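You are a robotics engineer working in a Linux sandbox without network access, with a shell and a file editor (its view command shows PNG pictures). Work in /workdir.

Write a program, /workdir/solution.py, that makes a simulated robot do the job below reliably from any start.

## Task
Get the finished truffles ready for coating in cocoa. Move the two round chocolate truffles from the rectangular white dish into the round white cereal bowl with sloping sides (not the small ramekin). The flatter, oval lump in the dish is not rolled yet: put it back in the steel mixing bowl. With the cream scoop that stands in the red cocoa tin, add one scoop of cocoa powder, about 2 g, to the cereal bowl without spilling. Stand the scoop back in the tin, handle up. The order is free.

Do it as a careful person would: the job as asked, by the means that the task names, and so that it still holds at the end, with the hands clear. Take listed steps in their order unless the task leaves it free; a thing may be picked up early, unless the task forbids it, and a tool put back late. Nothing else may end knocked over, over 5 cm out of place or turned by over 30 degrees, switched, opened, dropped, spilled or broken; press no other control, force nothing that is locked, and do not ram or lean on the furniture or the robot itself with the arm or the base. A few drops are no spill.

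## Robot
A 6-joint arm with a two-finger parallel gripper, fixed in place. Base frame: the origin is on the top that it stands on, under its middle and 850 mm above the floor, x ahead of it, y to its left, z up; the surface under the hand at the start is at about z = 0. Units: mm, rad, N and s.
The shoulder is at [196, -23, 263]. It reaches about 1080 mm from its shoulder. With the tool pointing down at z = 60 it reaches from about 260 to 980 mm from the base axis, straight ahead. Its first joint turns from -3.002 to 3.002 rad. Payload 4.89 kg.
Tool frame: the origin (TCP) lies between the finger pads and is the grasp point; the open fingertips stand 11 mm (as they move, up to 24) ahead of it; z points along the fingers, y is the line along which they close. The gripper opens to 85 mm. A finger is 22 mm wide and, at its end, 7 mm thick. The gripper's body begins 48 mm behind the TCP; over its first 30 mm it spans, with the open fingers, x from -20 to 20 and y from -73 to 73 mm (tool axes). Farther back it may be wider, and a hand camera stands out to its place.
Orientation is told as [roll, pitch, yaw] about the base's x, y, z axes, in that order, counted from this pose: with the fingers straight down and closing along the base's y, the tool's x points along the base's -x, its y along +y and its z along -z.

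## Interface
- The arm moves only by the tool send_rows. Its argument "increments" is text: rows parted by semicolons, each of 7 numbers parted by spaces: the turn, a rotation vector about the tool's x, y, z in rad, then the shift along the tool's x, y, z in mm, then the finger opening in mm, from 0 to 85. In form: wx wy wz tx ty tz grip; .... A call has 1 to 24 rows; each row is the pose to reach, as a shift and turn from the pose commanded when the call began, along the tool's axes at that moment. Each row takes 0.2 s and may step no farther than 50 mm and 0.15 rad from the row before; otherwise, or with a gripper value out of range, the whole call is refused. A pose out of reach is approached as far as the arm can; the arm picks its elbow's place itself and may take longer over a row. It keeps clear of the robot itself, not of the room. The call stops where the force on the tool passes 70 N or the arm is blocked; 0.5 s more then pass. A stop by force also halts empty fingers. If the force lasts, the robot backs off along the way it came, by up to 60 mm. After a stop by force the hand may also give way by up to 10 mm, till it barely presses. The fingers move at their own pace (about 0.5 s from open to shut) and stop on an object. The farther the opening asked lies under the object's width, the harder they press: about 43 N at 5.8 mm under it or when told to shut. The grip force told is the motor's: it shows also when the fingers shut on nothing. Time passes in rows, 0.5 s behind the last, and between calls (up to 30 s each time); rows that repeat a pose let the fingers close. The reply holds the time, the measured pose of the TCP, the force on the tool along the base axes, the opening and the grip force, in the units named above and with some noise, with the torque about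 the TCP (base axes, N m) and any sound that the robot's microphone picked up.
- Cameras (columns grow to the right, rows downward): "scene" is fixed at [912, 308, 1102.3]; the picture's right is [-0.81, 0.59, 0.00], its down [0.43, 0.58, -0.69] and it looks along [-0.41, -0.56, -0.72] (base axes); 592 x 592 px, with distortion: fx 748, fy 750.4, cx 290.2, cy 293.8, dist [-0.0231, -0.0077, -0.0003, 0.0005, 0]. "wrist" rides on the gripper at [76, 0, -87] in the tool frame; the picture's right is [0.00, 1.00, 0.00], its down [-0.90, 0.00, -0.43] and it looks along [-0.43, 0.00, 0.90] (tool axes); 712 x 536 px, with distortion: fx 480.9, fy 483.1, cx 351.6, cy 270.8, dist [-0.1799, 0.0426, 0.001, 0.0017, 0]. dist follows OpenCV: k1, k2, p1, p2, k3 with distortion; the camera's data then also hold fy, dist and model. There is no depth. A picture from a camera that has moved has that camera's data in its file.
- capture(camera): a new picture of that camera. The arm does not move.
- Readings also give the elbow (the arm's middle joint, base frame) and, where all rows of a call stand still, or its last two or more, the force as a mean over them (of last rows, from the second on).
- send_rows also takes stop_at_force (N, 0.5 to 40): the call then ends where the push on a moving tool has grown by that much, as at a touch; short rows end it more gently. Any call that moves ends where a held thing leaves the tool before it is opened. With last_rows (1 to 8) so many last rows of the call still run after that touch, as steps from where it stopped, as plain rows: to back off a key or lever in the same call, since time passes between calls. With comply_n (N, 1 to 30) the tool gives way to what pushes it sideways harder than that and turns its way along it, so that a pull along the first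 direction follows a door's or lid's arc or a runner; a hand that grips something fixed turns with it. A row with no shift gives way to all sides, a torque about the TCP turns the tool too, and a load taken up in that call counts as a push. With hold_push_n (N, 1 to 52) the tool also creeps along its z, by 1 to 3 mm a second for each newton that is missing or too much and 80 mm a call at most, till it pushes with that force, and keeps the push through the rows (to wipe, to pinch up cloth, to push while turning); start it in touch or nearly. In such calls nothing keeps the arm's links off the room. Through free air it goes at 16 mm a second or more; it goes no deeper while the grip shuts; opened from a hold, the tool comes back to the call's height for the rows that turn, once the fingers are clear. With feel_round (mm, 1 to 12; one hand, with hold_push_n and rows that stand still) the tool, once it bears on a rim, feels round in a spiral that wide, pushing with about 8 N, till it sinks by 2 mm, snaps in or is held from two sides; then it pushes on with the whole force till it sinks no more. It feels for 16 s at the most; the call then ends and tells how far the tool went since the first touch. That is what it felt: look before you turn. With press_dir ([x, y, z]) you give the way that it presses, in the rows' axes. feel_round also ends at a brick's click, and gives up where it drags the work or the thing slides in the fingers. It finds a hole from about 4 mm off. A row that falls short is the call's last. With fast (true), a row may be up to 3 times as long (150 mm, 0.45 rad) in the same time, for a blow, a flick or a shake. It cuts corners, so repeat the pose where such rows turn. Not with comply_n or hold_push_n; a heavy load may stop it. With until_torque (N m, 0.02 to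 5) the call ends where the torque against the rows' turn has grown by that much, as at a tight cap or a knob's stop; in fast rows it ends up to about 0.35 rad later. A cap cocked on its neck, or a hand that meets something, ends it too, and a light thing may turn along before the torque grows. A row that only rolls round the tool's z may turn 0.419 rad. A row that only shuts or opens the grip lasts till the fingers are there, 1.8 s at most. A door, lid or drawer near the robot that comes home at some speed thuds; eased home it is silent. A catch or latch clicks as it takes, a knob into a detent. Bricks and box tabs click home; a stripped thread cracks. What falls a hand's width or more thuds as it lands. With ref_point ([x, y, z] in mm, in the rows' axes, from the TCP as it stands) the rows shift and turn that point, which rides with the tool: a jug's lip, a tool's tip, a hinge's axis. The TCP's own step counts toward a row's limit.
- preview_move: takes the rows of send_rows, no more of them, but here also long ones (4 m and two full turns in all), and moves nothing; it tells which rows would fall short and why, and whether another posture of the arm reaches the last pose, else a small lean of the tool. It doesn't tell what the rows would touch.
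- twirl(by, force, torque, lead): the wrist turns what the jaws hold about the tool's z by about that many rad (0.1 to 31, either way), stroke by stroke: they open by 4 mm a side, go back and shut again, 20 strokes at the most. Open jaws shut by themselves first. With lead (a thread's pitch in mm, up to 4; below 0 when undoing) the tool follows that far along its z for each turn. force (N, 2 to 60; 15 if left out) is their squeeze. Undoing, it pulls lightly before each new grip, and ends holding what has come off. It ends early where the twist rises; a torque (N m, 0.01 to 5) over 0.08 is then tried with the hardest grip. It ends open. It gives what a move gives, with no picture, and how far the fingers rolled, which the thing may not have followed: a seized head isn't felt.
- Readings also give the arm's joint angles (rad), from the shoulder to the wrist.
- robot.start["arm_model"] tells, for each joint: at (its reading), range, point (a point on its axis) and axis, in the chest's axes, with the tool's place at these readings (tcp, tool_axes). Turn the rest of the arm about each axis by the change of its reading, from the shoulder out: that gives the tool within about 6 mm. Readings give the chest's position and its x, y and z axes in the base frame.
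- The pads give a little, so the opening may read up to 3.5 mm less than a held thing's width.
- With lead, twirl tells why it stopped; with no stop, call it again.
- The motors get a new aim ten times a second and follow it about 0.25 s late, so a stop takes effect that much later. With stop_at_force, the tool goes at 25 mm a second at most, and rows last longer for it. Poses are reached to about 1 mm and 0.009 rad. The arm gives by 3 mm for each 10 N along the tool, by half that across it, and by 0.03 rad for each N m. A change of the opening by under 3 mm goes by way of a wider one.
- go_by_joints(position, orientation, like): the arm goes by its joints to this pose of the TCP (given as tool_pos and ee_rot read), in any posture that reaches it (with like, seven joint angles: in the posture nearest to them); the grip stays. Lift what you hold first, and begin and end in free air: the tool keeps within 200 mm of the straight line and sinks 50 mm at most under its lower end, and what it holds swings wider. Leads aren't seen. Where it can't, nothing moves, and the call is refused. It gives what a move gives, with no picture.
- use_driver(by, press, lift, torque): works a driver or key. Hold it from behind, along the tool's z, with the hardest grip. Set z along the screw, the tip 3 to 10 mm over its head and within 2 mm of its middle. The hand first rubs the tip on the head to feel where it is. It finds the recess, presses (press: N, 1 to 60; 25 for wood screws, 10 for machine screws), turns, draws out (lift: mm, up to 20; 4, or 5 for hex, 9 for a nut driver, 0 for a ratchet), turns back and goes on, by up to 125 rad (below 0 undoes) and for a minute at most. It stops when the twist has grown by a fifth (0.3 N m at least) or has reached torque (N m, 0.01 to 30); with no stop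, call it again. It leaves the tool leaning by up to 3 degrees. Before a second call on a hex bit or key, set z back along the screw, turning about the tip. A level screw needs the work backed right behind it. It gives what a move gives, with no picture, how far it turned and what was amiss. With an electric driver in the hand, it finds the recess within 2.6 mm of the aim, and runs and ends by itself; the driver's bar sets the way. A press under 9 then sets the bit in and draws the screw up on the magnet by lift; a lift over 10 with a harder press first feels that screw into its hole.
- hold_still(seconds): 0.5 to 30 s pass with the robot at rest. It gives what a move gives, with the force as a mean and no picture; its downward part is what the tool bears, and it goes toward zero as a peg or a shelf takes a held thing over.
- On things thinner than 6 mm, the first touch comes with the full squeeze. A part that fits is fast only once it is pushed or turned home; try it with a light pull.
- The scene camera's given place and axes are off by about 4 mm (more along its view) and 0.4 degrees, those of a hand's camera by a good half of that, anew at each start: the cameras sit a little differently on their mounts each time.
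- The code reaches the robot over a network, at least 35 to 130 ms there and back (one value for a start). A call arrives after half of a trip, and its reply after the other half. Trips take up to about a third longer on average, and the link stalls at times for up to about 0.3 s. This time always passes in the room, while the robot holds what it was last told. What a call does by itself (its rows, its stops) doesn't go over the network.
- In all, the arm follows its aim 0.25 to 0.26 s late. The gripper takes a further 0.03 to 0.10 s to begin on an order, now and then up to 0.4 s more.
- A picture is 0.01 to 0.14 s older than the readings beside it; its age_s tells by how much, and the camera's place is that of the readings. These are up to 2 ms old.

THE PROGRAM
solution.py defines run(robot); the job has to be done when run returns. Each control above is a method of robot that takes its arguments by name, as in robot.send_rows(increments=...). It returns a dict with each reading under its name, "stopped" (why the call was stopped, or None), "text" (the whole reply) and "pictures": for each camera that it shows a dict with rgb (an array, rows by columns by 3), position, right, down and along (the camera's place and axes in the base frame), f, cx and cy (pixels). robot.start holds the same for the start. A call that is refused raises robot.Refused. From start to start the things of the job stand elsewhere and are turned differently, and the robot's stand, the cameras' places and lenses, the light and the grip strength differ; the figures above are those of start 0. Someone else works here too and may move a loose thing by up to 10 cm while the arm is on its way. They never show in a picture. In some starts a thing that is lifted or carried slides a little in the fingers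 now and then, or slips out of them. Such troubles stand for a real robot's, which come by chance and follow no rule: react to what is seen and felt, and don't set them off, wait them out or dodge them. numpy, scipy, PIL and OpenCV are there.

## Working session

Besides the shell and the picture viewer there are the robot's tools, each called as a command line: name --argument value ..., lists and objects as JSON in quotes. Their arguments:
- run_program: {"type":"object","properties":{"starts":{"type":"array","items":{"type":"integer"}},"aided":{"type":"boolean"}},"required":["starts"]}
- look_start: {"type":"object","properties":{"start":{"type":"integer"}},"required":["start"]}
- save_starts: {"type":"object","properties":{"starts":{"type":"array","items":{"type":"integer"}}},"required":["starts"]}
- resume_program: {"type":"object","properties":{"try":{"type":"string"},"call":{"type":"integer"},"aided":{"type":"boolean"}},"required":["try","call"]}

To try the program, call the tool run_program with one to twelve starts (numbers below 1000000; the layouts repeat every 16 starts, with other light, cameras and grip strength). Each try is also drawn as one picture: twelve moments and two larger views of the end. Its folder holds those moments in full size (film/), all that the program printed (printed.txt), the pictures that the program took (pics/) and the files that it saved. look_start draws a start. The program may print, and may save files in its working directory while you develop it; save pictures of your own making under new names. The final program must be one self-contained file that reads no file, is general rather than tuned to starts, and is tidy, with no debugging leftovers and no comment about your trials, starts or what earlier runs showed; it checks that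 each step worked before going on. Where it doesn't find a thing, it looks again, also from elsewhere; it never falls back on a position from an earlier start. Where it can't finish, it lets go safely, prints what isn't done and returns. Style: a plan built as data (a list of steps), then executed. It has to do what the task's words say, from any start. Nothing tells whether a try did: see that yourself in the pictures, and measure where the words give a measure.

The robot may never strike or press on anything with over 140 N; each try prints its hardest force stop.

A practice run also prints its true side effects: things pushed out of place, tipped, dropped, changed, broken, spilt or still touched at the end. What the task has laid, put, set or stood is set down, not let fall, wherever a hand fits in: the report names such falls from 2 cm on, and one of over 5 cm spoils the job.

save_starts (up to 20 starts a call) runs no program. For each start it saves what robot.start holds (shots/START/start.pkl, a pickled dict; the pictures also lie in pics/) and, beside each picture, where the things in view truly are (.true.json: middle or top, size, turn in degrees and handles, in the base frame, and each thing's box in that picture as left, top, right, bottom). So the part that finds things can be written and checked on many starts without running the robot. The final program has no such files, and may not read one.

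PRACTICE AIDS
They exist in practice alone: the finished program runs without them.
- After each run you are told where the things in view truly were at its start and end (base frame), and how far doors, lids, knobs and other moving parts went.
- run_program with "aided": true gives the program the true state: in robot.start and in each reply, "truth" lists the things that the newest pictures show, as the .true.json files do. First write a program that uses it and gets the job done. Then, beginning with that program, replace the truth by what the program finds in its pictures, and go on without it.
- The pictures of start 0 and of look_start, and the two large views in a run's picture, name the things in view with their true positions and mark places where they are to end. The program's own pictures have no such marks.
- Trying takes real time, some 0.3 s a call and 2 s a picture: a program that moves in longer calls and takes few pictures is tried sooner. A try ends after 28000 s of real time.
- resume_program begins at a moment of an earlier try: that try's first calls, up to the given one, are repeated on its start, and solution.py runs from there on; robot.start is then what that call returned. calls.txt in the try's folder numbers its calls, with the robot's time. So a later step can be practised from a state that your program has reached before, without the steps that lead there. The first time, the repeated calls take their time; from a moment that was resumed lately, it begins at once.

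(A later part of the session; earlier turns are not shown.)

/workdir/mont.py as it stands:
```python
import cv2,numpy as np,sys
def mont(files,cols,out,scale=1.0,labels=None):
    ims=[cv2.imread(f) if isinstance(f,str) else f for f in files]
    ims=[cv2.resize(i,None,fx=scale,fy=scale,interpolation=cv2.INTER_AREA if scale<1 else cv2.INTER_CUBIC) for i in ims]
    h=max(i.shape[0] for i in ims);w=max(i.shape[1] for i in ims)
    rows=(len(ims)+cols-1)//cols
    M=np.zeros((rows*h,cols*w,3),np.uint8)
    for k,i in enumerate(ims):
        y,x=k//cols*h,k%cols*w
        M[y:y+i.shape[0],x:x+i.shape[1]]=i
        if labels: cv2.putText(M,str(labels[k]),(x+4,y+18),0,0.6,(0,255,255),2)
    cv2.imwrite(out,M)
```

View /workdir/v/s1.png

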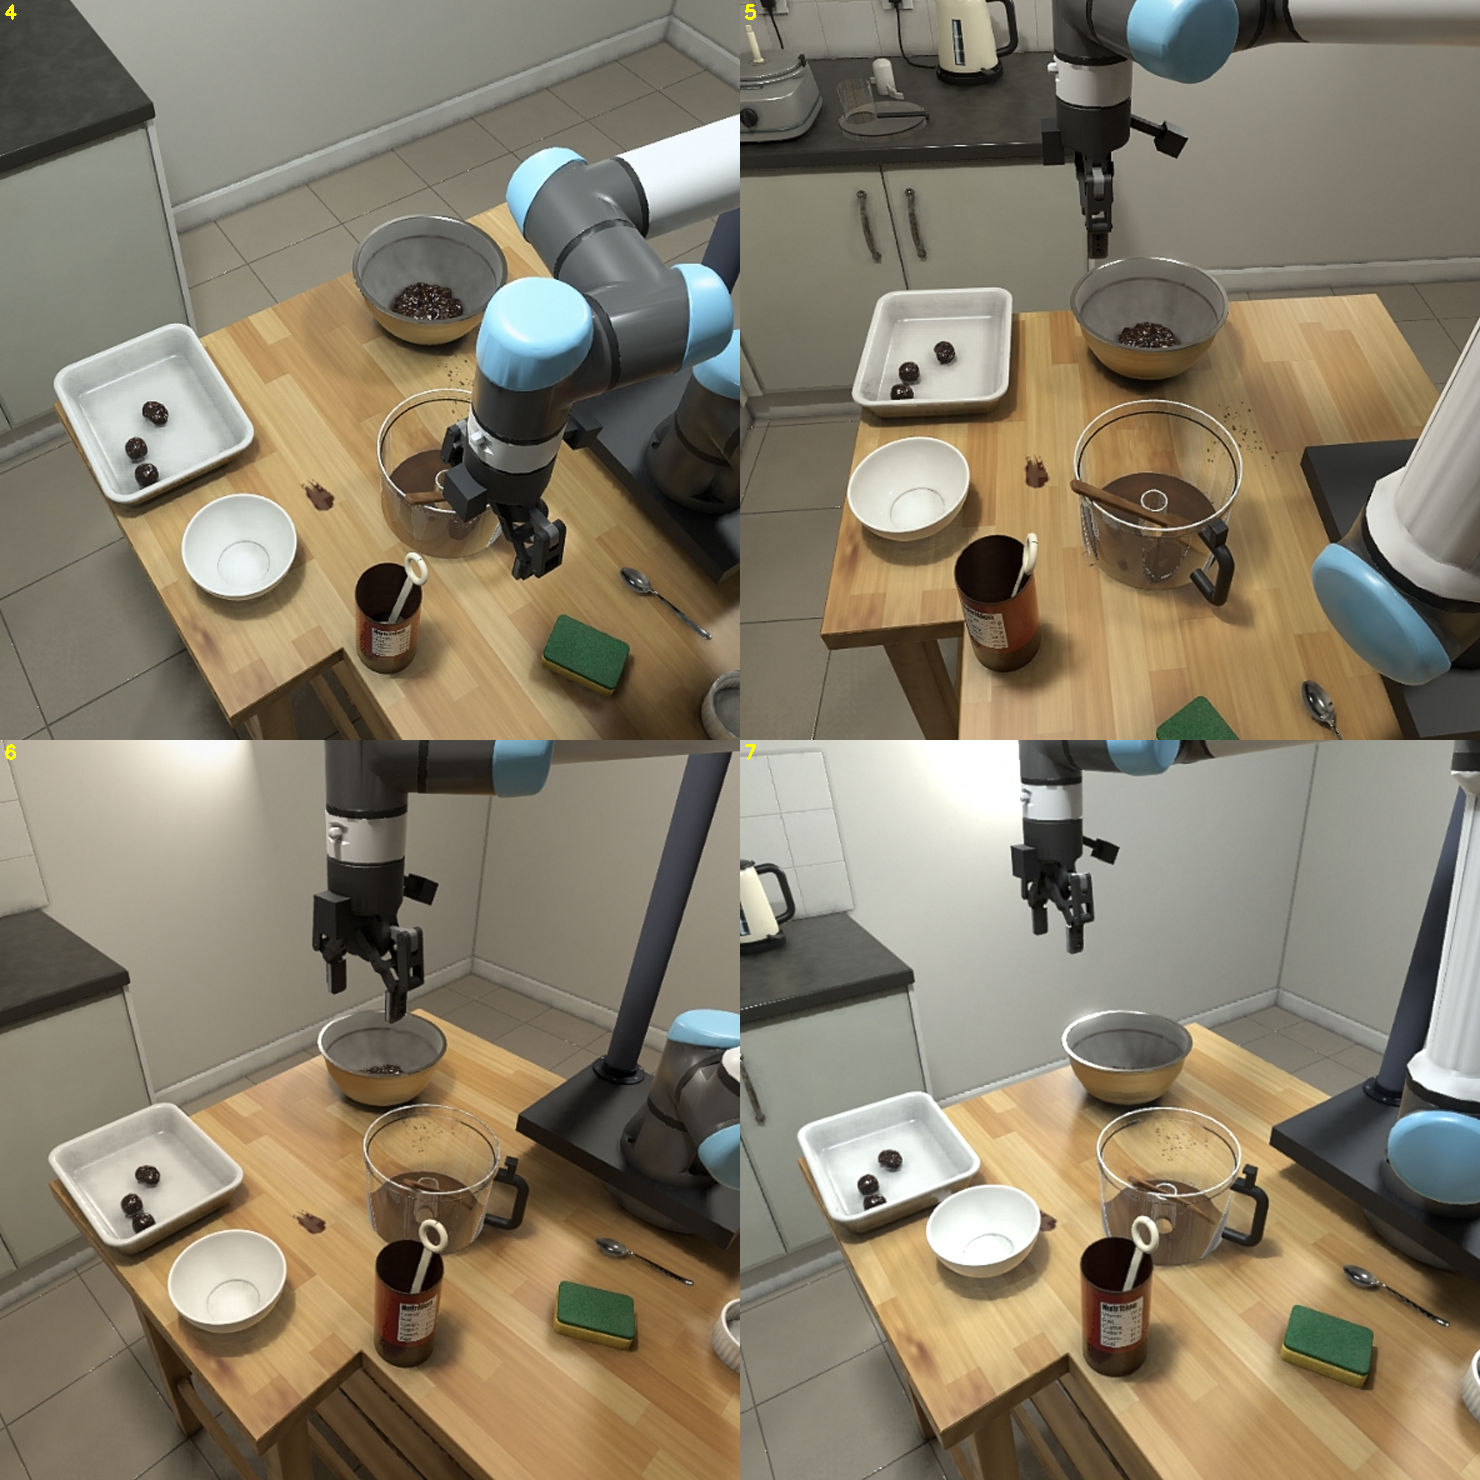

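View /workdir/v/s2.png

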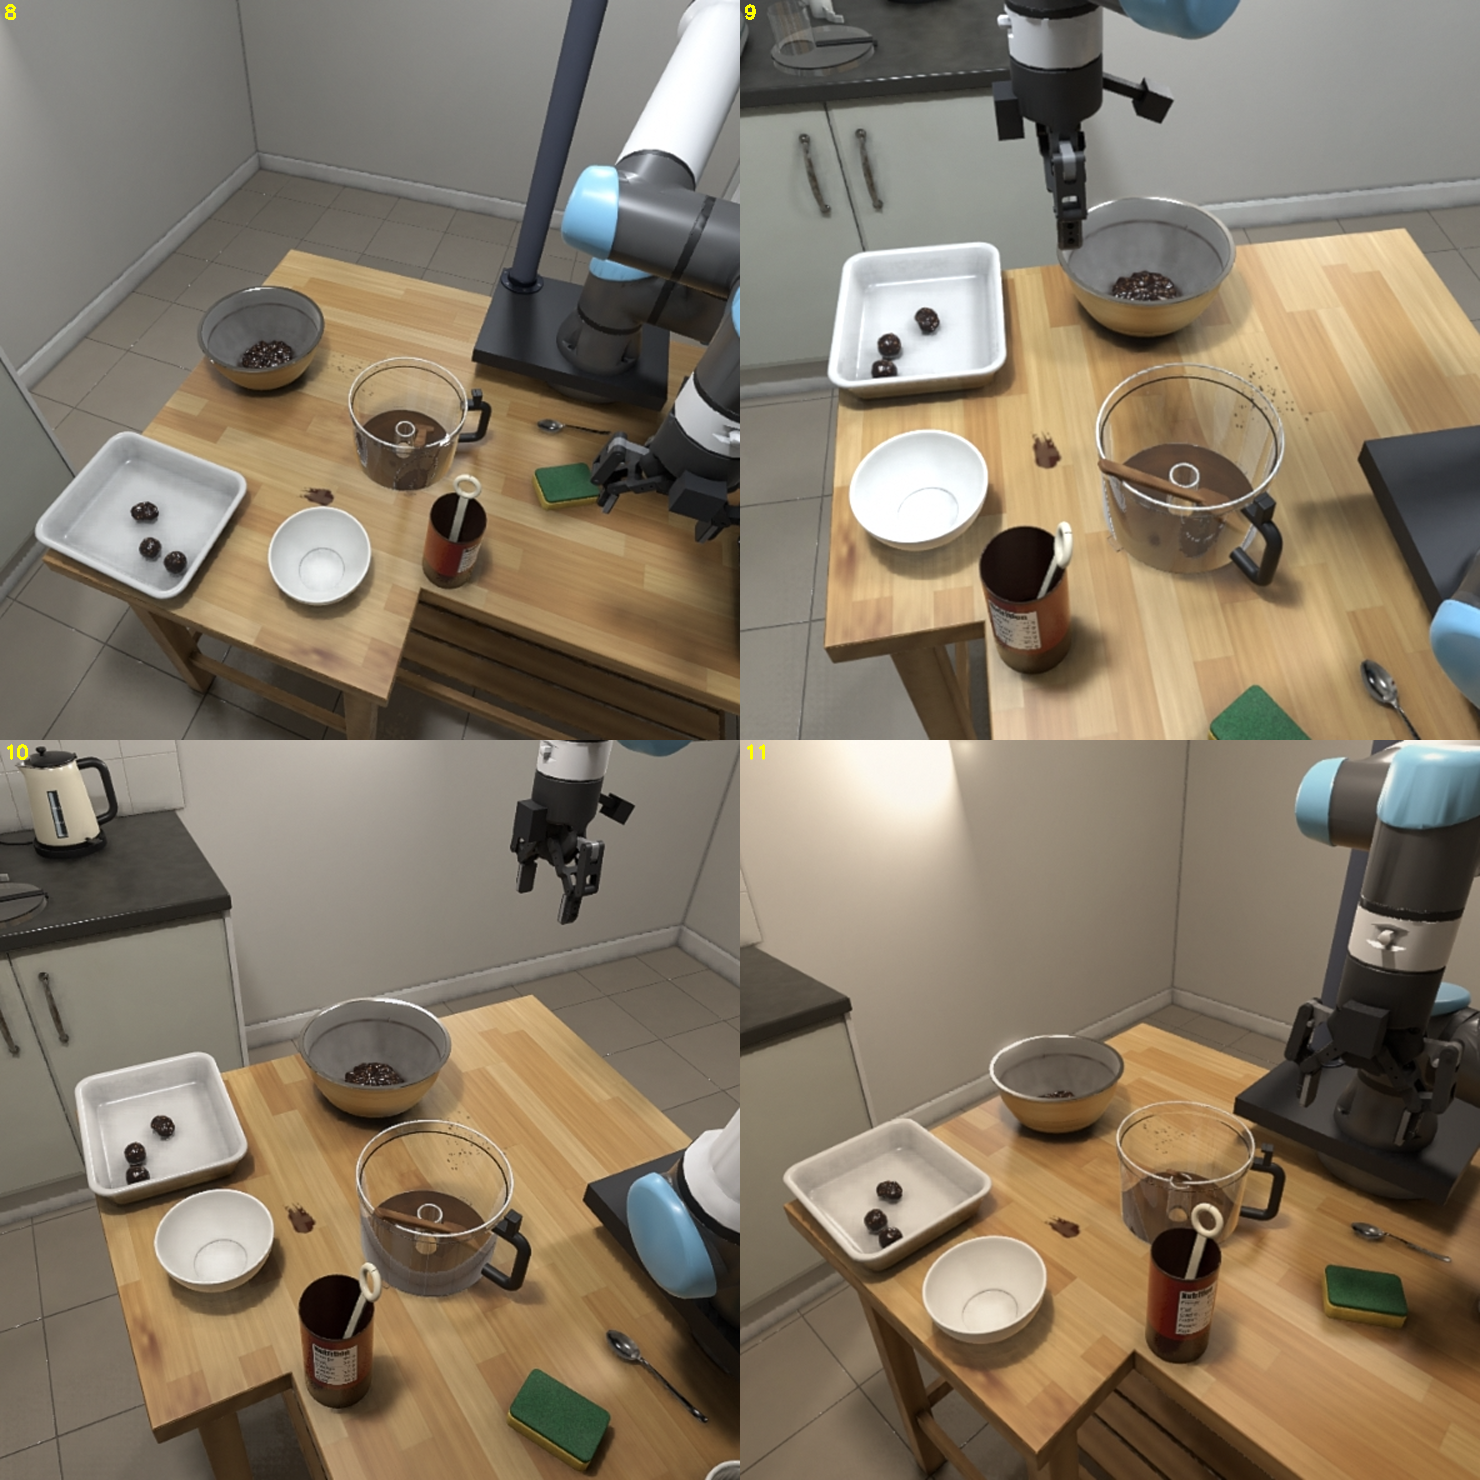

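View /workdir/v/s3.png

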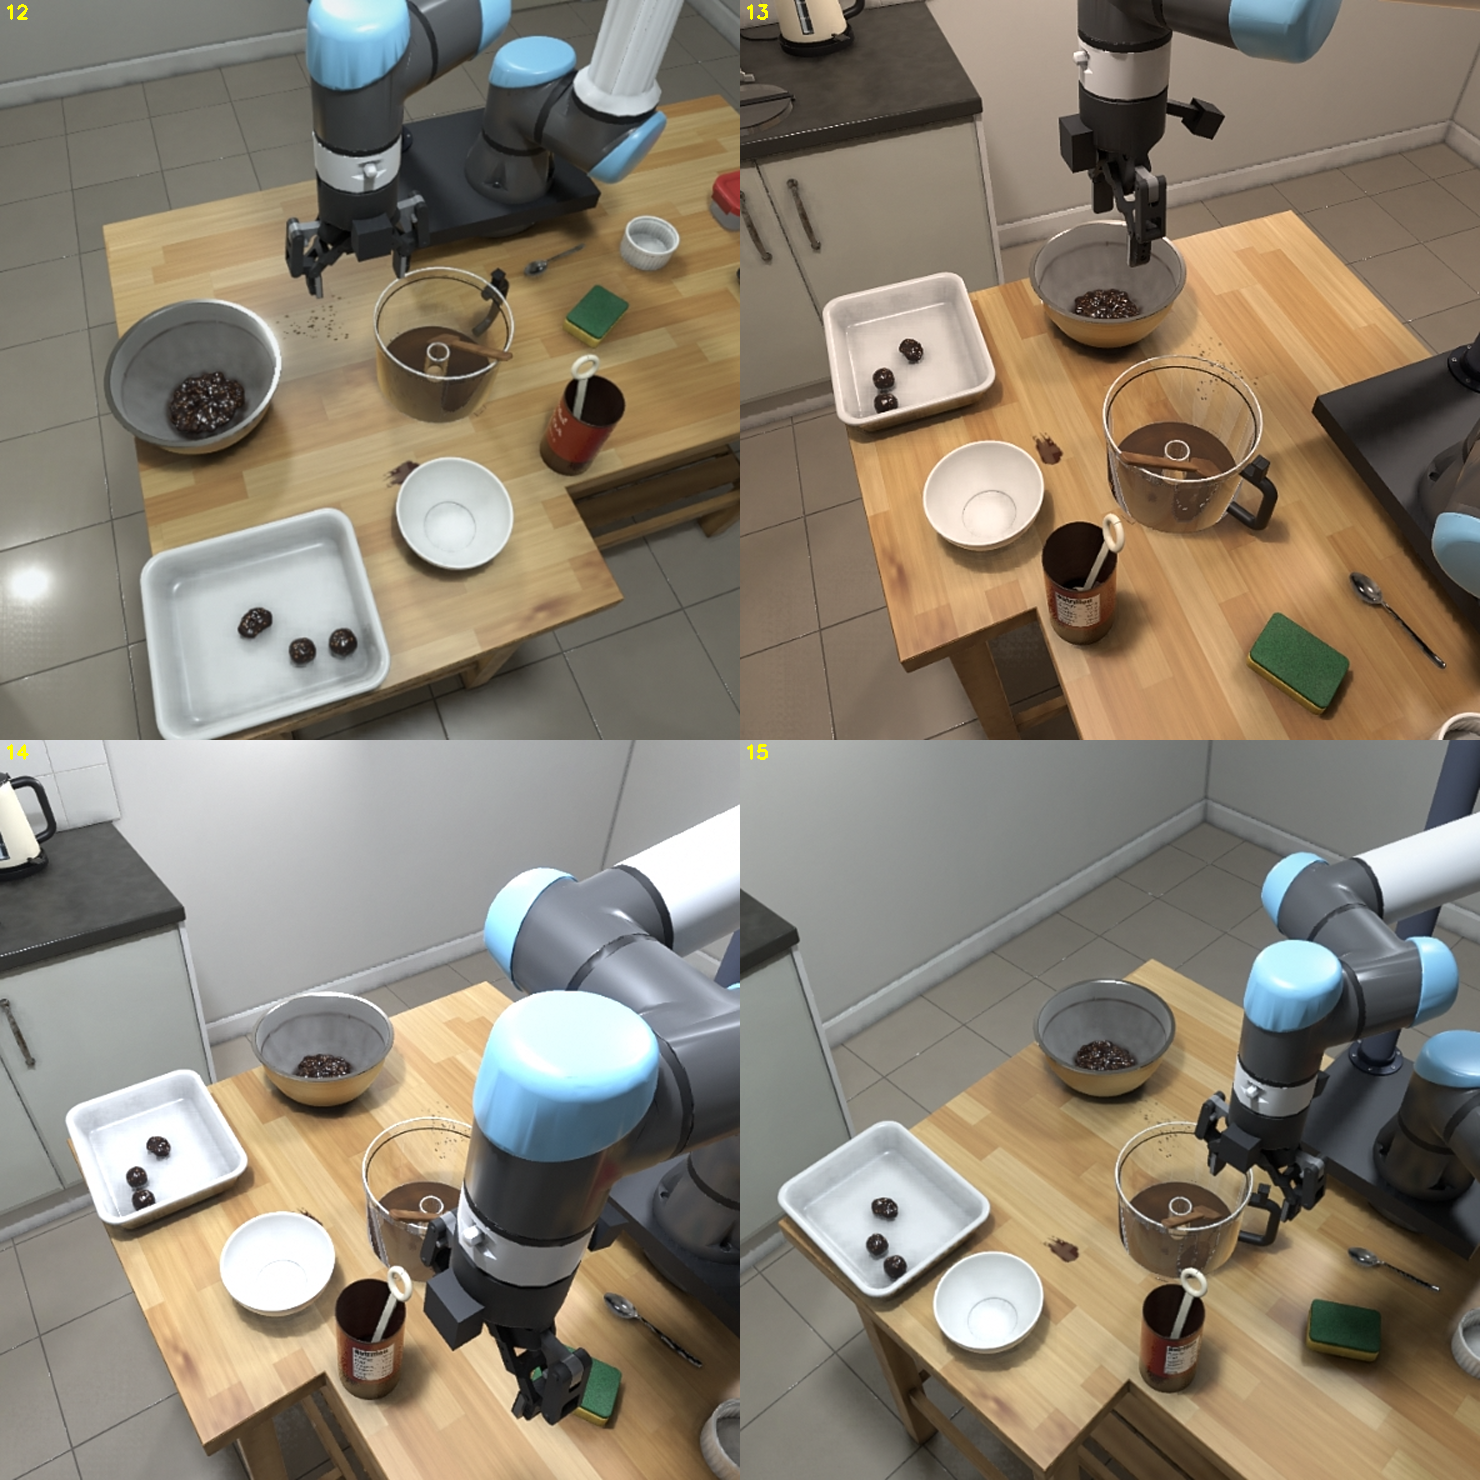

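```bash
cd /workdir; cat > lib.py <<'E'
import numpy as np, cv2, pickle, json
from scipy.spatial.transform import Rotation as Rot
R0 = np.diag([-1.0, 1.0, -1.0])
def rot(axis, deg):
    a=np.asarray(axis,float); return Rot.from_rotvec(a/np.linalg.norm(a)*np.radians(deg)).as_matrix()
X,Y,Z=np.eye(3)
def tool_R(e): return Rot.from_euler('xyz', e).as_matrix() @ R0
def down(yaw=0,pitch=0,roll=0): return rot(Z,yaw)@rot(Y,pitch)@rot(X,roll)@R0
class Arm:
    def __init__(s, robot):
        s.robot=robot; s.last=robot.start
        s.p=np.array(s.last['tool_pos'],float); s.R=tool_R(s.last['ee_rot']); s.grip=float(s.last['width'])
        s.n=0
    def sync(s):
        s.p=np.array(s.last['tool_pos'],float); s.R=tool_R(s.last['ee_rot'])
    def send(s, poses, **kw):
        rows=[]
        for p,R,g in poses:
            w=Rot.from_matrix(s.R.T@R).as_rotvec(); t=s.R.T@(p-s.p)
            rows.append(' '.join(f'{v:.5f}' for v in w)+' '+' '.join(f'{v:.3f}' for v in t)+f' {g:.2f}')
        s.last=s.robot.send_rows(increments='; '.join(rows), **kw)
        s.p,s.R,s.grip=np.array(poses[-1][0],float),poses[-1][1],poses[-1][2]
        if s.last['stopped']:
            print('STOPPED',s.last['stopped']); s.sync()
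        return s.last
    def path(s, ways, step=40, turn=0.12, **kw):
        poses=[]; p0,R0_=s.p,s.R
        for w in ways:
            p,R=np.array(w[0],float),w[1]; g=w[2] if len(w)>2 else s.grip
            rv=Rot.from_matrix(R0_.T@R).as_rotvec()
            n=max(1,int(np.ceil(max(np.linalg.norm(p-p0)/step,np.linalg.norm(rv)/turn))))
            for k in range(1,n+1):
                poses.append((p0+(p-p0)*k/n,R0_@Rot.from_rotvec(rv*k/n).as_matrix(),g))
            p0,R0_=p,R
        for i in range(0,len(poses),24):
            r=s.send(poses[i:i+24],**kw)
            if r['stopped']: break
        return r
    def go(s,p,R=None,**kw): return s.path([(p,s.R if R is None else R)],**kw)
    def set_grip(s,g,n=1): return s.send([(s.p,s.R,g)]*n)
    def cap(s,cam='wrist',name=None):
        r=s.robot.capture(camera=cam); s.lastcap=r
        if name: pickle.dump(r,open(name+'.pkl','wb'))
        return r['pictures'][cam]
def thing(r,name):
    return [t for t in r.get('truth',[]) if t['name']==name]
def look_pose(target, dist, R):
    """TCP place so that the wrist camera looks at target from dist."""
    along=R@np.array([-0.43,0,0.903]); cam=np.asarray(target,float)-along*dist
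    return cam-R@np.array([76,0,-87.])
E
cat > exp1.py <<'E'
def run(robot):
    a=Arm(robot)
    print(robot.start['truth'])
    tin=np.array([530,-150,148.])
    a.go([a.p[0],a.p[1],380])
    r=a.go([530,-150,380]); print(r['text']); print({k:v for k,v in r.items() if k not in('text','pictures')}, r['pictures'].keys())
    views=[(tin,250,down(0,25.5)),(tin,200,down(0,25.5)),(tin,220,down(0,10)),(tin,220,down(0,35)),(tin+[-30,0,20],230,down(90,0)),(tin+[-30,0,20],230,down(-90,0)),(tin+[-30,0,20],230,down(0,-20)),
      ([660,-580,20],330,down(0,15)),([660,-580,20],220,down(0,15)),([636,-379,20],300,down(0,15)),([248,-574,20],400,down(0,15))]
    for i,(t,d,R) in enumerate(views):
        p=look_pose(t,d,R); print(i,p)
        if i>=7: a.go([a.p[0],a.p[1],330]); a.go([p[0],p[1],330],R)
        a.go(p,R); a.cap('wrist',f'c{i}'); print(a.lastcap['text']); print(a.lastcap.get('truth'))
    a.go([a.p[0],a.p[1],330])
E
cat lib.py exp1.py > solution.py
```

```text
(no output)
```

run_program --starts '[0]' --aided true

```text
start 0: the program ran to its end; ended at 44 s after 34 calls; force stops 0; side effects: none; picture: runs/002_start0/film.png
truly, at the start (base frame, mm): chocolate truffle middle [688.0, -537.0, 20.0]; cereal bowl middle [636.0, -379.0, 34.0], turned 5.0 degrees; chocolate truffle middle [683.0, -587.0, 21.0]; truffle mix lump middle [633.0, -636.0, 16.0]; steel mixing bowl middle [248.0, -574.0, 55.0], turned 81.0 degrees; cream scoop middle [507.0, -150.0, 96.0], turned 180.0 degrees; red cocoa tin middle [530.0, -150.0, 74.0], turned -90.0 degrees; chocolate truffle mix middle [246.0, -572.0, 17.0]; food processor bowl middle [333.0, -261.0, 73.0], turned -155.0 degrees; wooden spatula middle [367.0, -249.0, 85.0], turned 10.0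 degrees
truly, at the end (base frame, mm): chocolate truffle middle [688.0, -537.0, 20.0]; cereal bowl middle [636.0, -379.0, 34.0], turned 5.0 degrees; chocolate truffle middle [683.0, -587.0, 21.0]; truffle mix lump middle [633.0, -636.0, 16.0]; steel mixing bowl middle [248.0, -574.0, 55.0], turned 81.0 degrees; cream scoop middle [507.0, -150.0, 96.0], turned 180.0 degrees; red cocoa tin middle [530.0, -150.0, 74.0], turned -90.0 degrees; chocolate truffle mix middle [246.0, -572.0, 17.0]; food processor bowl middle [333.0, -261.0, 73.0], turned -155.0 degrees; wooden spatula middle [367.0, -249.0, 85.0], turned 10.0 degrees
l', 'centre': [248.0, -574.0, 55.0], 'size': [245.0, 245.0, 110.0], 'yaw': 81.0, 'tilt': 0, 'foot_top_z': [0.0, 110.0]}, {'name': 'cream scoop', 'centre': [507.0, -150.0, 96.0], 'size': [194.0, 44.0, 22.0], 'yaw': 180.0, 'tilt': 75, 'foot_top_z': [-1.0, 192.0]}, {'name': 'red cocoa tin', 'centre': [530.0, -150.0, 74.0], 'size': [78.0, 78.0, 148.0], 'yaw': -90.0, 'tilt': 0, 'foot_top_z': [0.0, 148.0]}, {'name': 'wooden spatula', 'centre': [367.0, -249.0, 85.0], 'size': [226.0, 38.0, 7.0], 'yaw': 10.0, 'tilt': 44, 'foot_top_z': [4.0, 166.0]}, {'name': 'white ceramic dish', 'centre': [637.0, -624.0, 26.0], 'size': [273.0, 227.0, 52.0], 'yaw': -91.0, 'tilt': 0, 'foot_top_z': [0.0, 52.0]}, {'name': 'food processor bowl', 'centre': [333.0, -261.0, 73.0], 'size': [196.0, 247.0, 147.0], 'yaw': -155.0, 'tilt': 0, 'foot_top_z': [0.0, 147.0]}]
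10 [ 226.23930284 -574.          309.7034899 ]
taken
[{'name': 'chocolate truffle', 'centre': [688.0, -537.0, 20.0], 'corners': [[705.0, -541.0, 21.0], [693.0, -521.0, 20.0], [672.0, -534.0, 19.0], [683.0, -554.0, 20.0]], 'top_z': 36.0}, {'name': 'cereal bowl', 'centre': [636.0, -379.0, 34.0], 'size': [150.0, 148.0, 68.0], 'yaw': 5.0, 'tilt': 0, 'foot_top_z': [0.0, 68.0]}, {'name': 'chocolate truffle', 'centre': [683.0, -587.0, 21.0], 'corners': [[697.0, -596.0, 19.0], [693.0, -574.0, 22.0], [671.0, -577.0, 15.0], [674.0, -601.0, 19.0]], 'top_z': 36.0}, {'name': 'truffle mix lump', 'centre': [633.0, -636.0, 16.0], 'corners': [[648.0, -647.0, 16.0], [641.0, -616.0, 17.0], [617.0, -624.0, 16.0], [630.0, -655.0, 19.0]], 'top_z': 28.0}, {'name': 'steel mixing bowl', 'centre': [248.0, -574.0, 55.0], 'size': [245.0, 245.0, 110.0], 'yaw': 81.0, 'tilt': 0, 'foot_top_z': [0.0, 110.0]}, {'name': 'cream scoop', 'centre': [507.0, -150.0, 96.0], 'size': [194.0, 44.0, 22.0], 'yaw': 180.0, 'tilt': 75, 'foot_top_z': [-1.0, 192.0]}, {'name': 'red cocoa tin', 'centre': [530.0, -150.0, 74.0], 'size': [78.0, 78.0, 148.0], 'yaw': -90.0, 'tilt': 0, 'foot_top_z': [0.0, 148.0]}, {'name': 'chocolate truffle mix', 'centre': [246.0, -572.0, 17.0], 'corners': [[282.0, -535.0, 14.0], [237.0, -515.0, 19.0], [205.0, -611.0, 16.0], [267.0, -621.0, 14.0]], 'top_z': 33.0}, {'name': 'food processor bowl', 'centre': [333.0, -261.0, 73.0], 'size': [196.0, 247.0, 147.0], 'yaw': -155.0, 'tilt': 0, 'foot_top_z': [0.0, 147.0]}, {'name': 'wooden spatula', 'centre': [367.0, -249.0, 85.0], 'size': [226.0, 38.0, 7.0], 'yaw': 10.0, 'tilt': 44, 'foot_top_z': [4.0, 166.0]}]
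```

```bash
cd /workdir; ls runs/002_start0 runs/002_start0/*/; cat runs/002_start0/calls.txt | cut -c1-200 | head -12; cut -c1-900 runs/002_start0/printed.txt | sed -n 2,20p; python3 -c "
from mont import *
import glob
f=sorted(glob.glob('runs/002_start0/pics/*wrist.png'));print(f)
"
```

```text
runs/002_start0:
c0.pkl
c1.pkl
c10.pkl
c2.pkl
c3.pkl
c4.pkl
c5.pkl
c6.pkl
c7.pkl
c8.pkl
c9.pkl
calls.txt
film
film.png
pics
printed.txt
solution.py

runs/002_start0/film/:
00_0s.png
01_5s.png
02_5s.png
03_13s.png
04_18s.png
05_24s.png
06_24s.png
07_29s.png
08_35s.png
09_41s.png
10_41s.png
11_44s.png

runs/002_start0/pics/:
000_scene.json
000_scene.png
000_wrist.json
000_wrist.png
005_wrist.json
005_wrist.png
007_wrist.json
007_wrist.png
009_wrist.json
009_wrist.png
011_wrist.json
011_wrist.png
014_wrist.json
014_wrist.png
018_wrist.json
018_wrist.png
020_wrist.json
020_wrist.png
025_wrist.json
025_wrist.png
030_wrist.json
030_wrist.png
035_wrist.json
035_wrist.png
040_wrist.json
040_wrist.png
1 0.8 s send_rows
2 4.1 s send_rows
3 5.4 s send_rows
4 5.5 s capture
5 6.4 s send_rows
6 6.5 s capture
7 7.7 s send_rows
8 7.7 s capture
9 9.2 s send_rows
10 9.2 s capture
11 12.6 s send_rows
12 12.6 s capture
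clock: 4.1
tool_pos: [530.1, -147.4, 380.1]
ee_rot: [-0.002, 0.002, 0.0]
force: [-0.3, 1.0, -0.1]
wrist_torque: [-0.02, -0.02, 0.03]
width: 85.0
gripper_force: 0.1
joint angles: [-0.578, -0.028, 0.0, 1.768, 1.738, 1.573, -0.578]
elbow: [52.9, 12.6, 688.5]
joints allow a turn about the tool's z of: [3.491, -2.443]
chest position: [-0.1, -0.1, 263.0]
chest axes: [[1.0, 0.0001, 0.0], [-0.0001, 1.0, 0.0], [0.0, 0.0, 1.0]]
{'stopped': None, 'clock': 4.1, 'tool_pos': [530.1, -147.4, 380.1], 'ee_rot': [-0.002, 0.002, 0.0], 'force': [-0.3, 1.0, -0.1], 'wrist_torque': [-0.02, -0.02, 0.03], 'width': 85.0, 'gripper_force': 0.1, 'joint angles': [-0.578, -0.028, 0.0, 1.768, 1.738, 1.573, -0.578], 'elbow': [52.9, 12.6, 688.5], "joints allow a turn about the tool's z of": [3.491, -2.443], 'chest position': [-0.1, -0.1, 263.0], 'chest axes': [[1.0, 0.0001, 0.0], [-0.0001, 1.0, 0.0], [0.0, 0.0, 1.0]], 'truth': [{'name': 'chocolate truffle', 'centre': [688.0, -537.0, 20.0], 'corners': [[705.0, -541.0, 21.0], [693.0, -521.0, 20.0], [672.0, -534.0, 19.0], [683.0, -554.0, 20.0]], 'top_z': 36.0}, {'name': 'cereal bowl', 'centre': [636.0, -379.0, 34.0], 'size': [150.0, 148.0, 68.0], 'yaw': 5.0, 'tilt': 0, 'foot_top_z': [0.0, 68.0]}, {'name': 'chocolate truffle', 'centre': [683.0, -587.0, 21.0], 'corners': [[697.0, -596.0, 1
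0 [ 561.30197823 -150.          286.79480775]
taken
[{'name': 'chocolate truffle', 'centre': [688.0, -537.0, 20.0], 'corners': [[705.0, -541.0, 21.0], [693.0, -521.0, 20.0], [672.0, -534.0, 19.0], [683.0, -554.0, 20.0]], 'top_z': 36.0}, {'name': 'cereal bowl', 'centre': [636.0, -379.0, 34.0], 'size': [150.0, 148.0, 68.0], 'yaw': 5.0, 'tilt': 0, 'foot_top_z': [0.0, 68.0]}, {'name': 'chocolate truffle', 'centre': [683.0, -587.0, 21.0], 'corners': [[697.0, -596.0, 19.0], [693.0, -574.0, 22.0], [671.0, -577.0, 15.0], [674.0, -601.0, 19.0]], 'top_z': 36.0}, {'name': 'truffle mix lump', 'centre': [633.0, -636.0, 16.0], 'corners': [[648.0, -647.0, 16.0], [641.0, -616.0, 17.0], [617.0, -624.0, 16.0], [630.0, -655.0, 19.0]], 'top_z': 28.0}, {'name': 'steel mixing bowl', 'centre': [248.0, -574.0, 55.0], 'size': [245.0, 245.0, 110.0], 'yaw': 81.0, 'tilt': 0, 'foot_top_z': [0.0, 110.0]}, {'name': 'cream scoop', 'centre': [507.0, -150.0, 96.0], 'size'
1 [ 561.26998582 -150.          236.78709358]
taken
[{'name': 'chocolate truffle', 'centre': [688.0, -537.0, 20.0], 'corners': [[705.0, -541.0, 21.0], [693.0, -521.0, 20.0], [672.0, -534.0, 19.0], [683.0, -554.0, 20.0]], 'top_z': 36.0}, {'name': 'cereal bowl', 'centre': [636.0, -379.0, 34.0], 'size': [150.0, 148.0, 68.0], 'yaw': 5.0, 'tilt': 0, 'foot_top_z': [0.0, 68.0]}, {'name': 'chocolate truffle', 'centre': [683.0, -587.0, 21.0], 'corners': [[697.0, -596.0, 19.0], [693.0, -574.0, 22.0], [671.0, -577.0, 15.0], [674.0, -601.0, 19.0]], 'top_z': 36.0}, {'name': 'truffle mix lump', 'centre': [633.0, -636.0, 16.0], 'corners': [[648.0, -647.0, 16.0], [641.0, -616.0, 17.0], [617.0, -624.0, 16.0], [630.0, -655.0, 19.0]], 'top_z': 28.0}, {'name': 'steel mixing bowl', 'centre': [248.0, -574.0, 55.0], 'size': [245.0, 245.0, 110.0], 'yaw': 81.0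, 'tilt': 0, 'foot_top_z': [0.0, 110.0]}, {'name': 'cream scoop', 'centre': [507.0, -150.0, 96.0], 'size'
['runs/002_start0/pics/000_wrist.png', 'runs/002_start0/pics/005_wrist.png', 'runs/002_start0/pics/007_wrist.png', 'runs/002_start0/pics/009_wrist.png', 'runs/002_start0/pics/011_wrist.png', 'runs/002_start0/pics/014_wrist.png', 'runs/002_start0/pics/018_wrist.png', 'runs/002_start0/pics/020_wrist.png', 'runs/002_start0/pics/025_wrist.png', 'runs/002_start0/pics/030_wrist.png', 'runs/002_start0/pics/035_wrist.png', 'runs/002_start0/pics/040_wrist.png']
```

```bash
cd /workdir; python3 -c "
from mont import *
import glob
f=sorted(glob.glob('runs/002_start0/pics/*wrist.png'))[1:]
mont(f[:2]+f[4:8],2,'v/a.png',1.0)
mont(f[7:11],2,'v/b.png',1.0)
"
```

```text
(no output)
```

View /workdir/v/a.png

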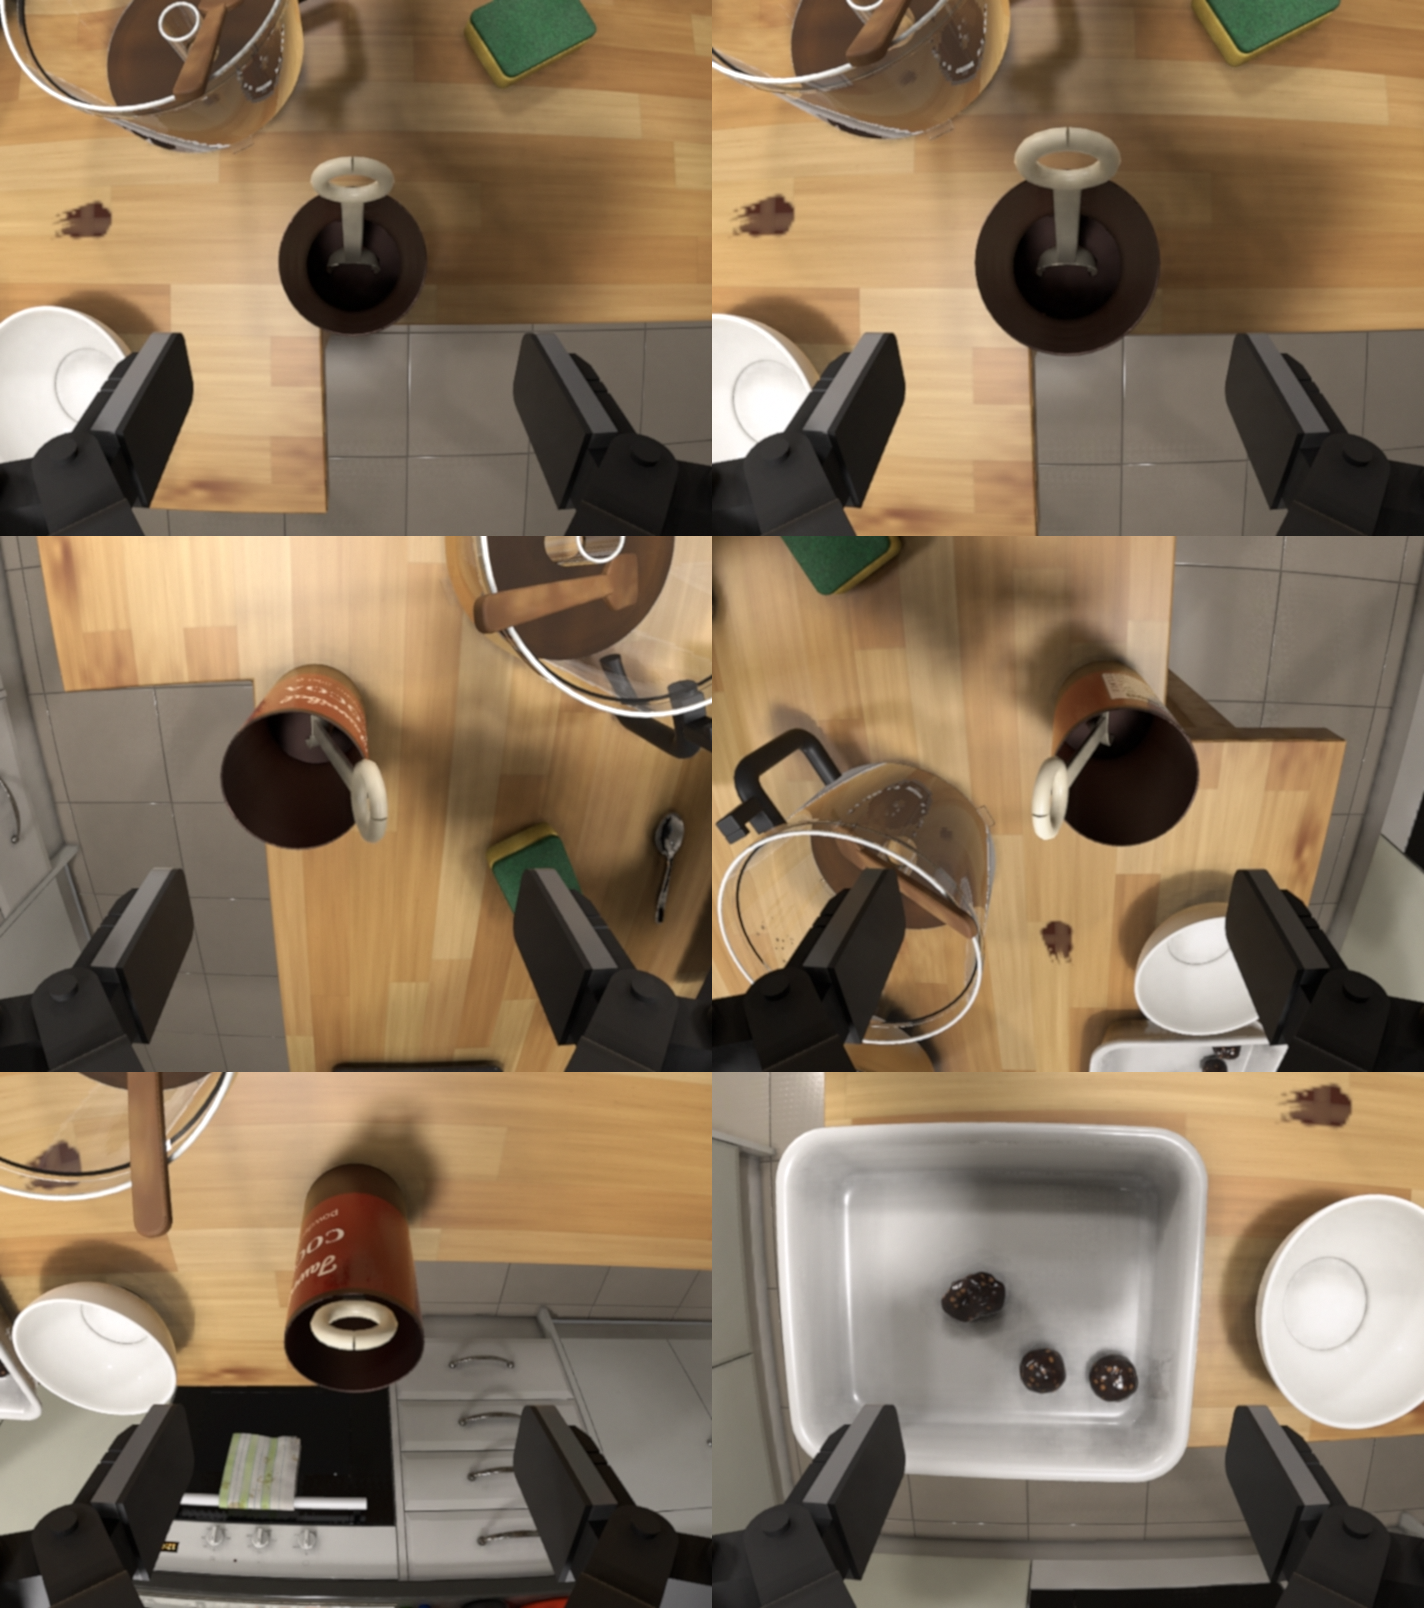

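```bash
cd /workdir; python3 -c "
from mont import *
import glob
f=sorted(glob.glob('runs/002_start0/pics/*wrist.png'))[1:]
def cr(i,x,y):
    im=cv2.imread(f[i])[y-120:y+120,x-110:x+110]
    return (255*(im/255.)**0.55).astype(np.uint8)
mont([cr(1,355,240),cr(2,355,250),cr(3,355,240),cr(4,310,220),cr(5,400,220),cr(6,355,220)],3,'v/a.png',2.2)
"
```

```text
(no output)
```

View /workdir/v/a.png

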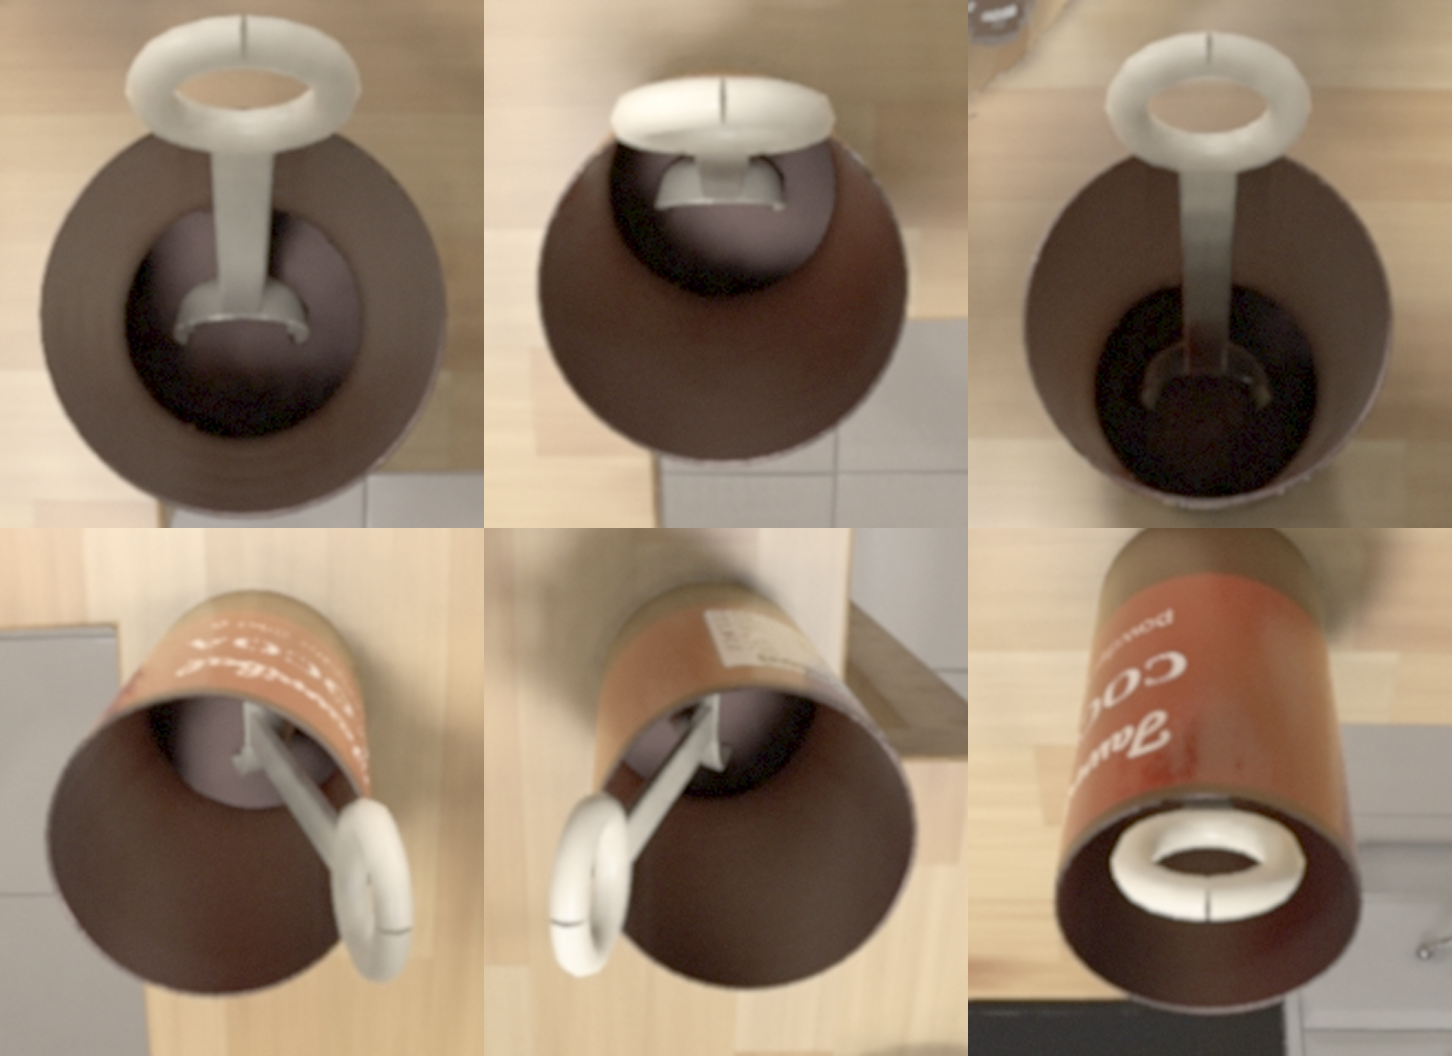

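```bash
cd /workdir; cat >> lib.py <<'E'
class Cam:
    def __init__(s,d):
        s.rgb=d.get('rgb'); s.o=np.array(d['position'],float)
        M=np.array([d['right'],d['down'],d['along']],float); U,_,V=np.linalg.svd(M); s.M=U@V
        s.K=np.array([[d['f'],0,d['cx']],[0,d.get('fy',d['f']),d['cy']],[0,0,1.]]); s.D=np.array(d.get('dist',[0]*5),float)
    def proj(s,P):
        P=np.asarray(P,float); q=(P-s.o)@s.M.T; x=q[...,0]/q[...,2]; y=q[...,1]/q[...,2]
        k1,k2,p1,p2,k3=s.D; r2=x*x+y*y; k=1+r2*(k1+r2*(k2+r2*k3))
        xd=x*k+2*p1*x*y+p2*(r2+2*x*x); yd=y*k+p1*(r2+2*y*y)+2*p2*x*y
        return np.stack([s.K[0,0]*xd+s.K[0,2],s.K[1,1]*yd+s.K[1,2]],-1)
    def rays(s,uv):
        uv=np.asarray(uv,float).reshape(-1,1,2)
        n=cv2.undistortPointsIter(uv,s.K,s.D,None,None,(3,30,1e-9)).reshape(-1,2)
        d=np.c_[n,np.ones(len(n))]@s.M
        return d/np.linalg.norm(d,axis=1,keepdims=True)
    def at_z(s,uv,z):
        d=s.rays(uv); return s.o+d*((z-s.o[2])/d[:,2])[:,None]
def triang(cams,uvs):
    A=np.zeros((3,3));b=np.zeros(3)
    for c,uv in zip(cams,uvs):
        d=c.rays(uv)[0];P=np.eye(3)-np.outer(d,d);A+=P;b+=P@c.o
    return np.linalg.solve(A,b)
E
python3 - <<'E'
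from lib import *
C=[Cam(pickle.load(open(f'runs/002_start0/c{i}.pkl','rb'))['pictures']['wrist']) for i in range(11)]
org={1:(355,240,0,0),2:(355,250,1,0),3:(355,240,2,0),4:(310,220,0,1),5:(400,220,1,1),6:(355,220,2,1)}
def px(i,x,y):
    ox,oy,c,r=org[i]; return ((x-484*c+.5)/2.2-.5+ox-110,(y-528*r+.5)/2.2-.5+oy-120)
def T(d):
    P=triang([C[i] for i in d],[px(i,*d[i]) for i in d]); print(P.round(1),[ (C[i].proj(P)-px(i,*d[i])).round(1) for i in d]); return P
T({1:(243,99),3:(1209,104),4:(372,890),5:(590,887),6:(1207,864)})
T({1:(243,35),2:(723,101),3:(1209,47),4:(397,931),5:(566,922),6:(1207,906)})
for i,a,b in[(1,(125,90),(360,90)),(3,(1105,104),(1311,104)),(6,(1110,864),(1305,864))]:
    print(C[i].at_z([px(i,*a),px(i,*b)],174).round(1))
# tin rim, powder
print(C[1].at_z([px(1,40,315),px(1,446,315),px(1,243,517)],148).round(1))
for z in (30,35,40):print(C[1].at_z([px(1,125,320),px(1,361,320),px(1,243,437),px(1,175,335),px(1,309,335)],z).round(1))
T({1:(243,320),2:(720,201),3:(1207,375),4:(247,728),5:(718,732)})
print(C[1].at_z([px(1,213,155),px(1,273,155)],150).round(1))
E
```

```text
[ 491.3 -150.4  165.3] [array([-1.2,  0.5]), array([-1.3,  6.9]), array([1.2, 5.1]), array([-4. ,  2.7]), array([-0. , -1.4])]
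[ 486.2 -150.1  183. ] [array([-0.3,  4. ]), array([-0.8,  2. ]), array([-0.4,  5.3]), array([2.4, 3.8]), array([-5.7,  3.1]), array([ 0.5, -1.1])]
[[ 491.4 -169.5  174. ]
 [ 491.4 -130.5  174. ]]
[[ 491.4 -169.8  174. ]
 [ 491.4 -130.3  174. ]]
[[ 484.  -170.   174. ]
 [ 483.9 -130.5  174. ]]
[[ 528.  -188.4  148. ]
 [ 528.1 -111.4  148. ]
 [ 566.2 -149.9  148. ]]
[[ 527.4 -184.7   30. ]
 [ 527.5 -113.8   30. ]
 [ 562.4 -149.3   30. ]
 [ 531.9 -169.6   30. ]
 [ 531.9 -129.4   30. ]]
[[ 527.5 -184.2   35. ]
 [ 527.5 -114.4   35. ]
 [ 561.9 -149.3   35. ]
 [ 531.9 -169.4   35. ]
 [ 531.9 -129.8   35. ]]
[[ 527.5 -183.6   40. ]
 [ 527.6 -114.9   40. ]
 [ 561.4 -149.3   40. ]
 [ 531.9 -169.1   40. ]
 [ 531.9 -130.1   40. ]]
[ 528.3 -150.6   38.3] [array([-2.1,  1.2]), array([-0.9,  2. ]), array([-1.8,  3.4]), array([1.1, 3.6]), array([-5. , -1.1])]
[[ 498.3 -155.5  150. ]
 [ 498.3 -144.2  150. ]]
```

```bash
cd /workdir; cat > exp2.py <<'E'
def brief(r):
    return f"t={r['clock']} p={r['tool_pos']} e={r['ee_rot']} F={r['force']} w={r['width']} gf={r['gripper_force']} "+str([ (t['centre'],t['yaw'],t['tilt']) for t in r.get('truth',[]) if t['name'] in('cream scoop','red cocoa tin')])+' '.join(l for l in r['text'].split('\n') if 'sound' in l or 'hear' in l)
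def run(robot):
    a=Arm(robot)
    a.go([a.p[0],a.p[1],380])
    a.go([490,-150,380],down(-90)); R=down(180)
    a.go([491,-150,260],R); a.set_grip(60,2)
    a.go([491,-150,176]); a.set_grip(60,2); a.cap('wrist','g0')
    r=a.set_grip(0,1); print(brief(r)); r=a.set_grip(0,3); a.cap('wrist','g1'); print(brief(a.lastcap) if 'clock' in a.lastcap else a.lastcap['truth'])
    for k,dz in enumerate([20,45,80,120,160]):
        r=a.go([491,-150,176+dz],step=8); r=a.set_grip(0,2); a.cap('wrist',f'l{k}'); print(brief(r))
    cup=np.array([537,-150,26+160.]); off=a.p-cup; R1=a.R
    for k,ang in enumerate([20,40,60]):
        Q=rot(Y,-ang); r=a.path([(cup+rot(Y,-t)@off,rot(Y,-t)@R1) for t in np.linspace(ang-20,ang,6)[1:]]); r=a.set_grip(0,2); a.cap('wrist',f't{k}'); a.cap('scene',f's{k}'); print(brief(r))
    d=np.array([636,-379,140])-cup
    a.go(a.p+[d[0],d[1],0],step=20); a.go(a.p+[0,0,d[2]],step=15); cup=cup+d
    prev=60
    for k,ang in enumerate([30,10,0,-10,-20,-30,-45,-60]):
        r=a.path([(cup+rot(Y,-t)@off,rot(Y,-t)@R1) for t in np.linspace(prev,ang,7)[1:]]); prev=ang; r=a.set_grip(0,4); a.cap('wrist',f'p{k}'); a.cap('scene',f'ps{k}'); print(brief(r))
E
cat lib.py exp2.py > solution.py
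```

```text
(no output)
```

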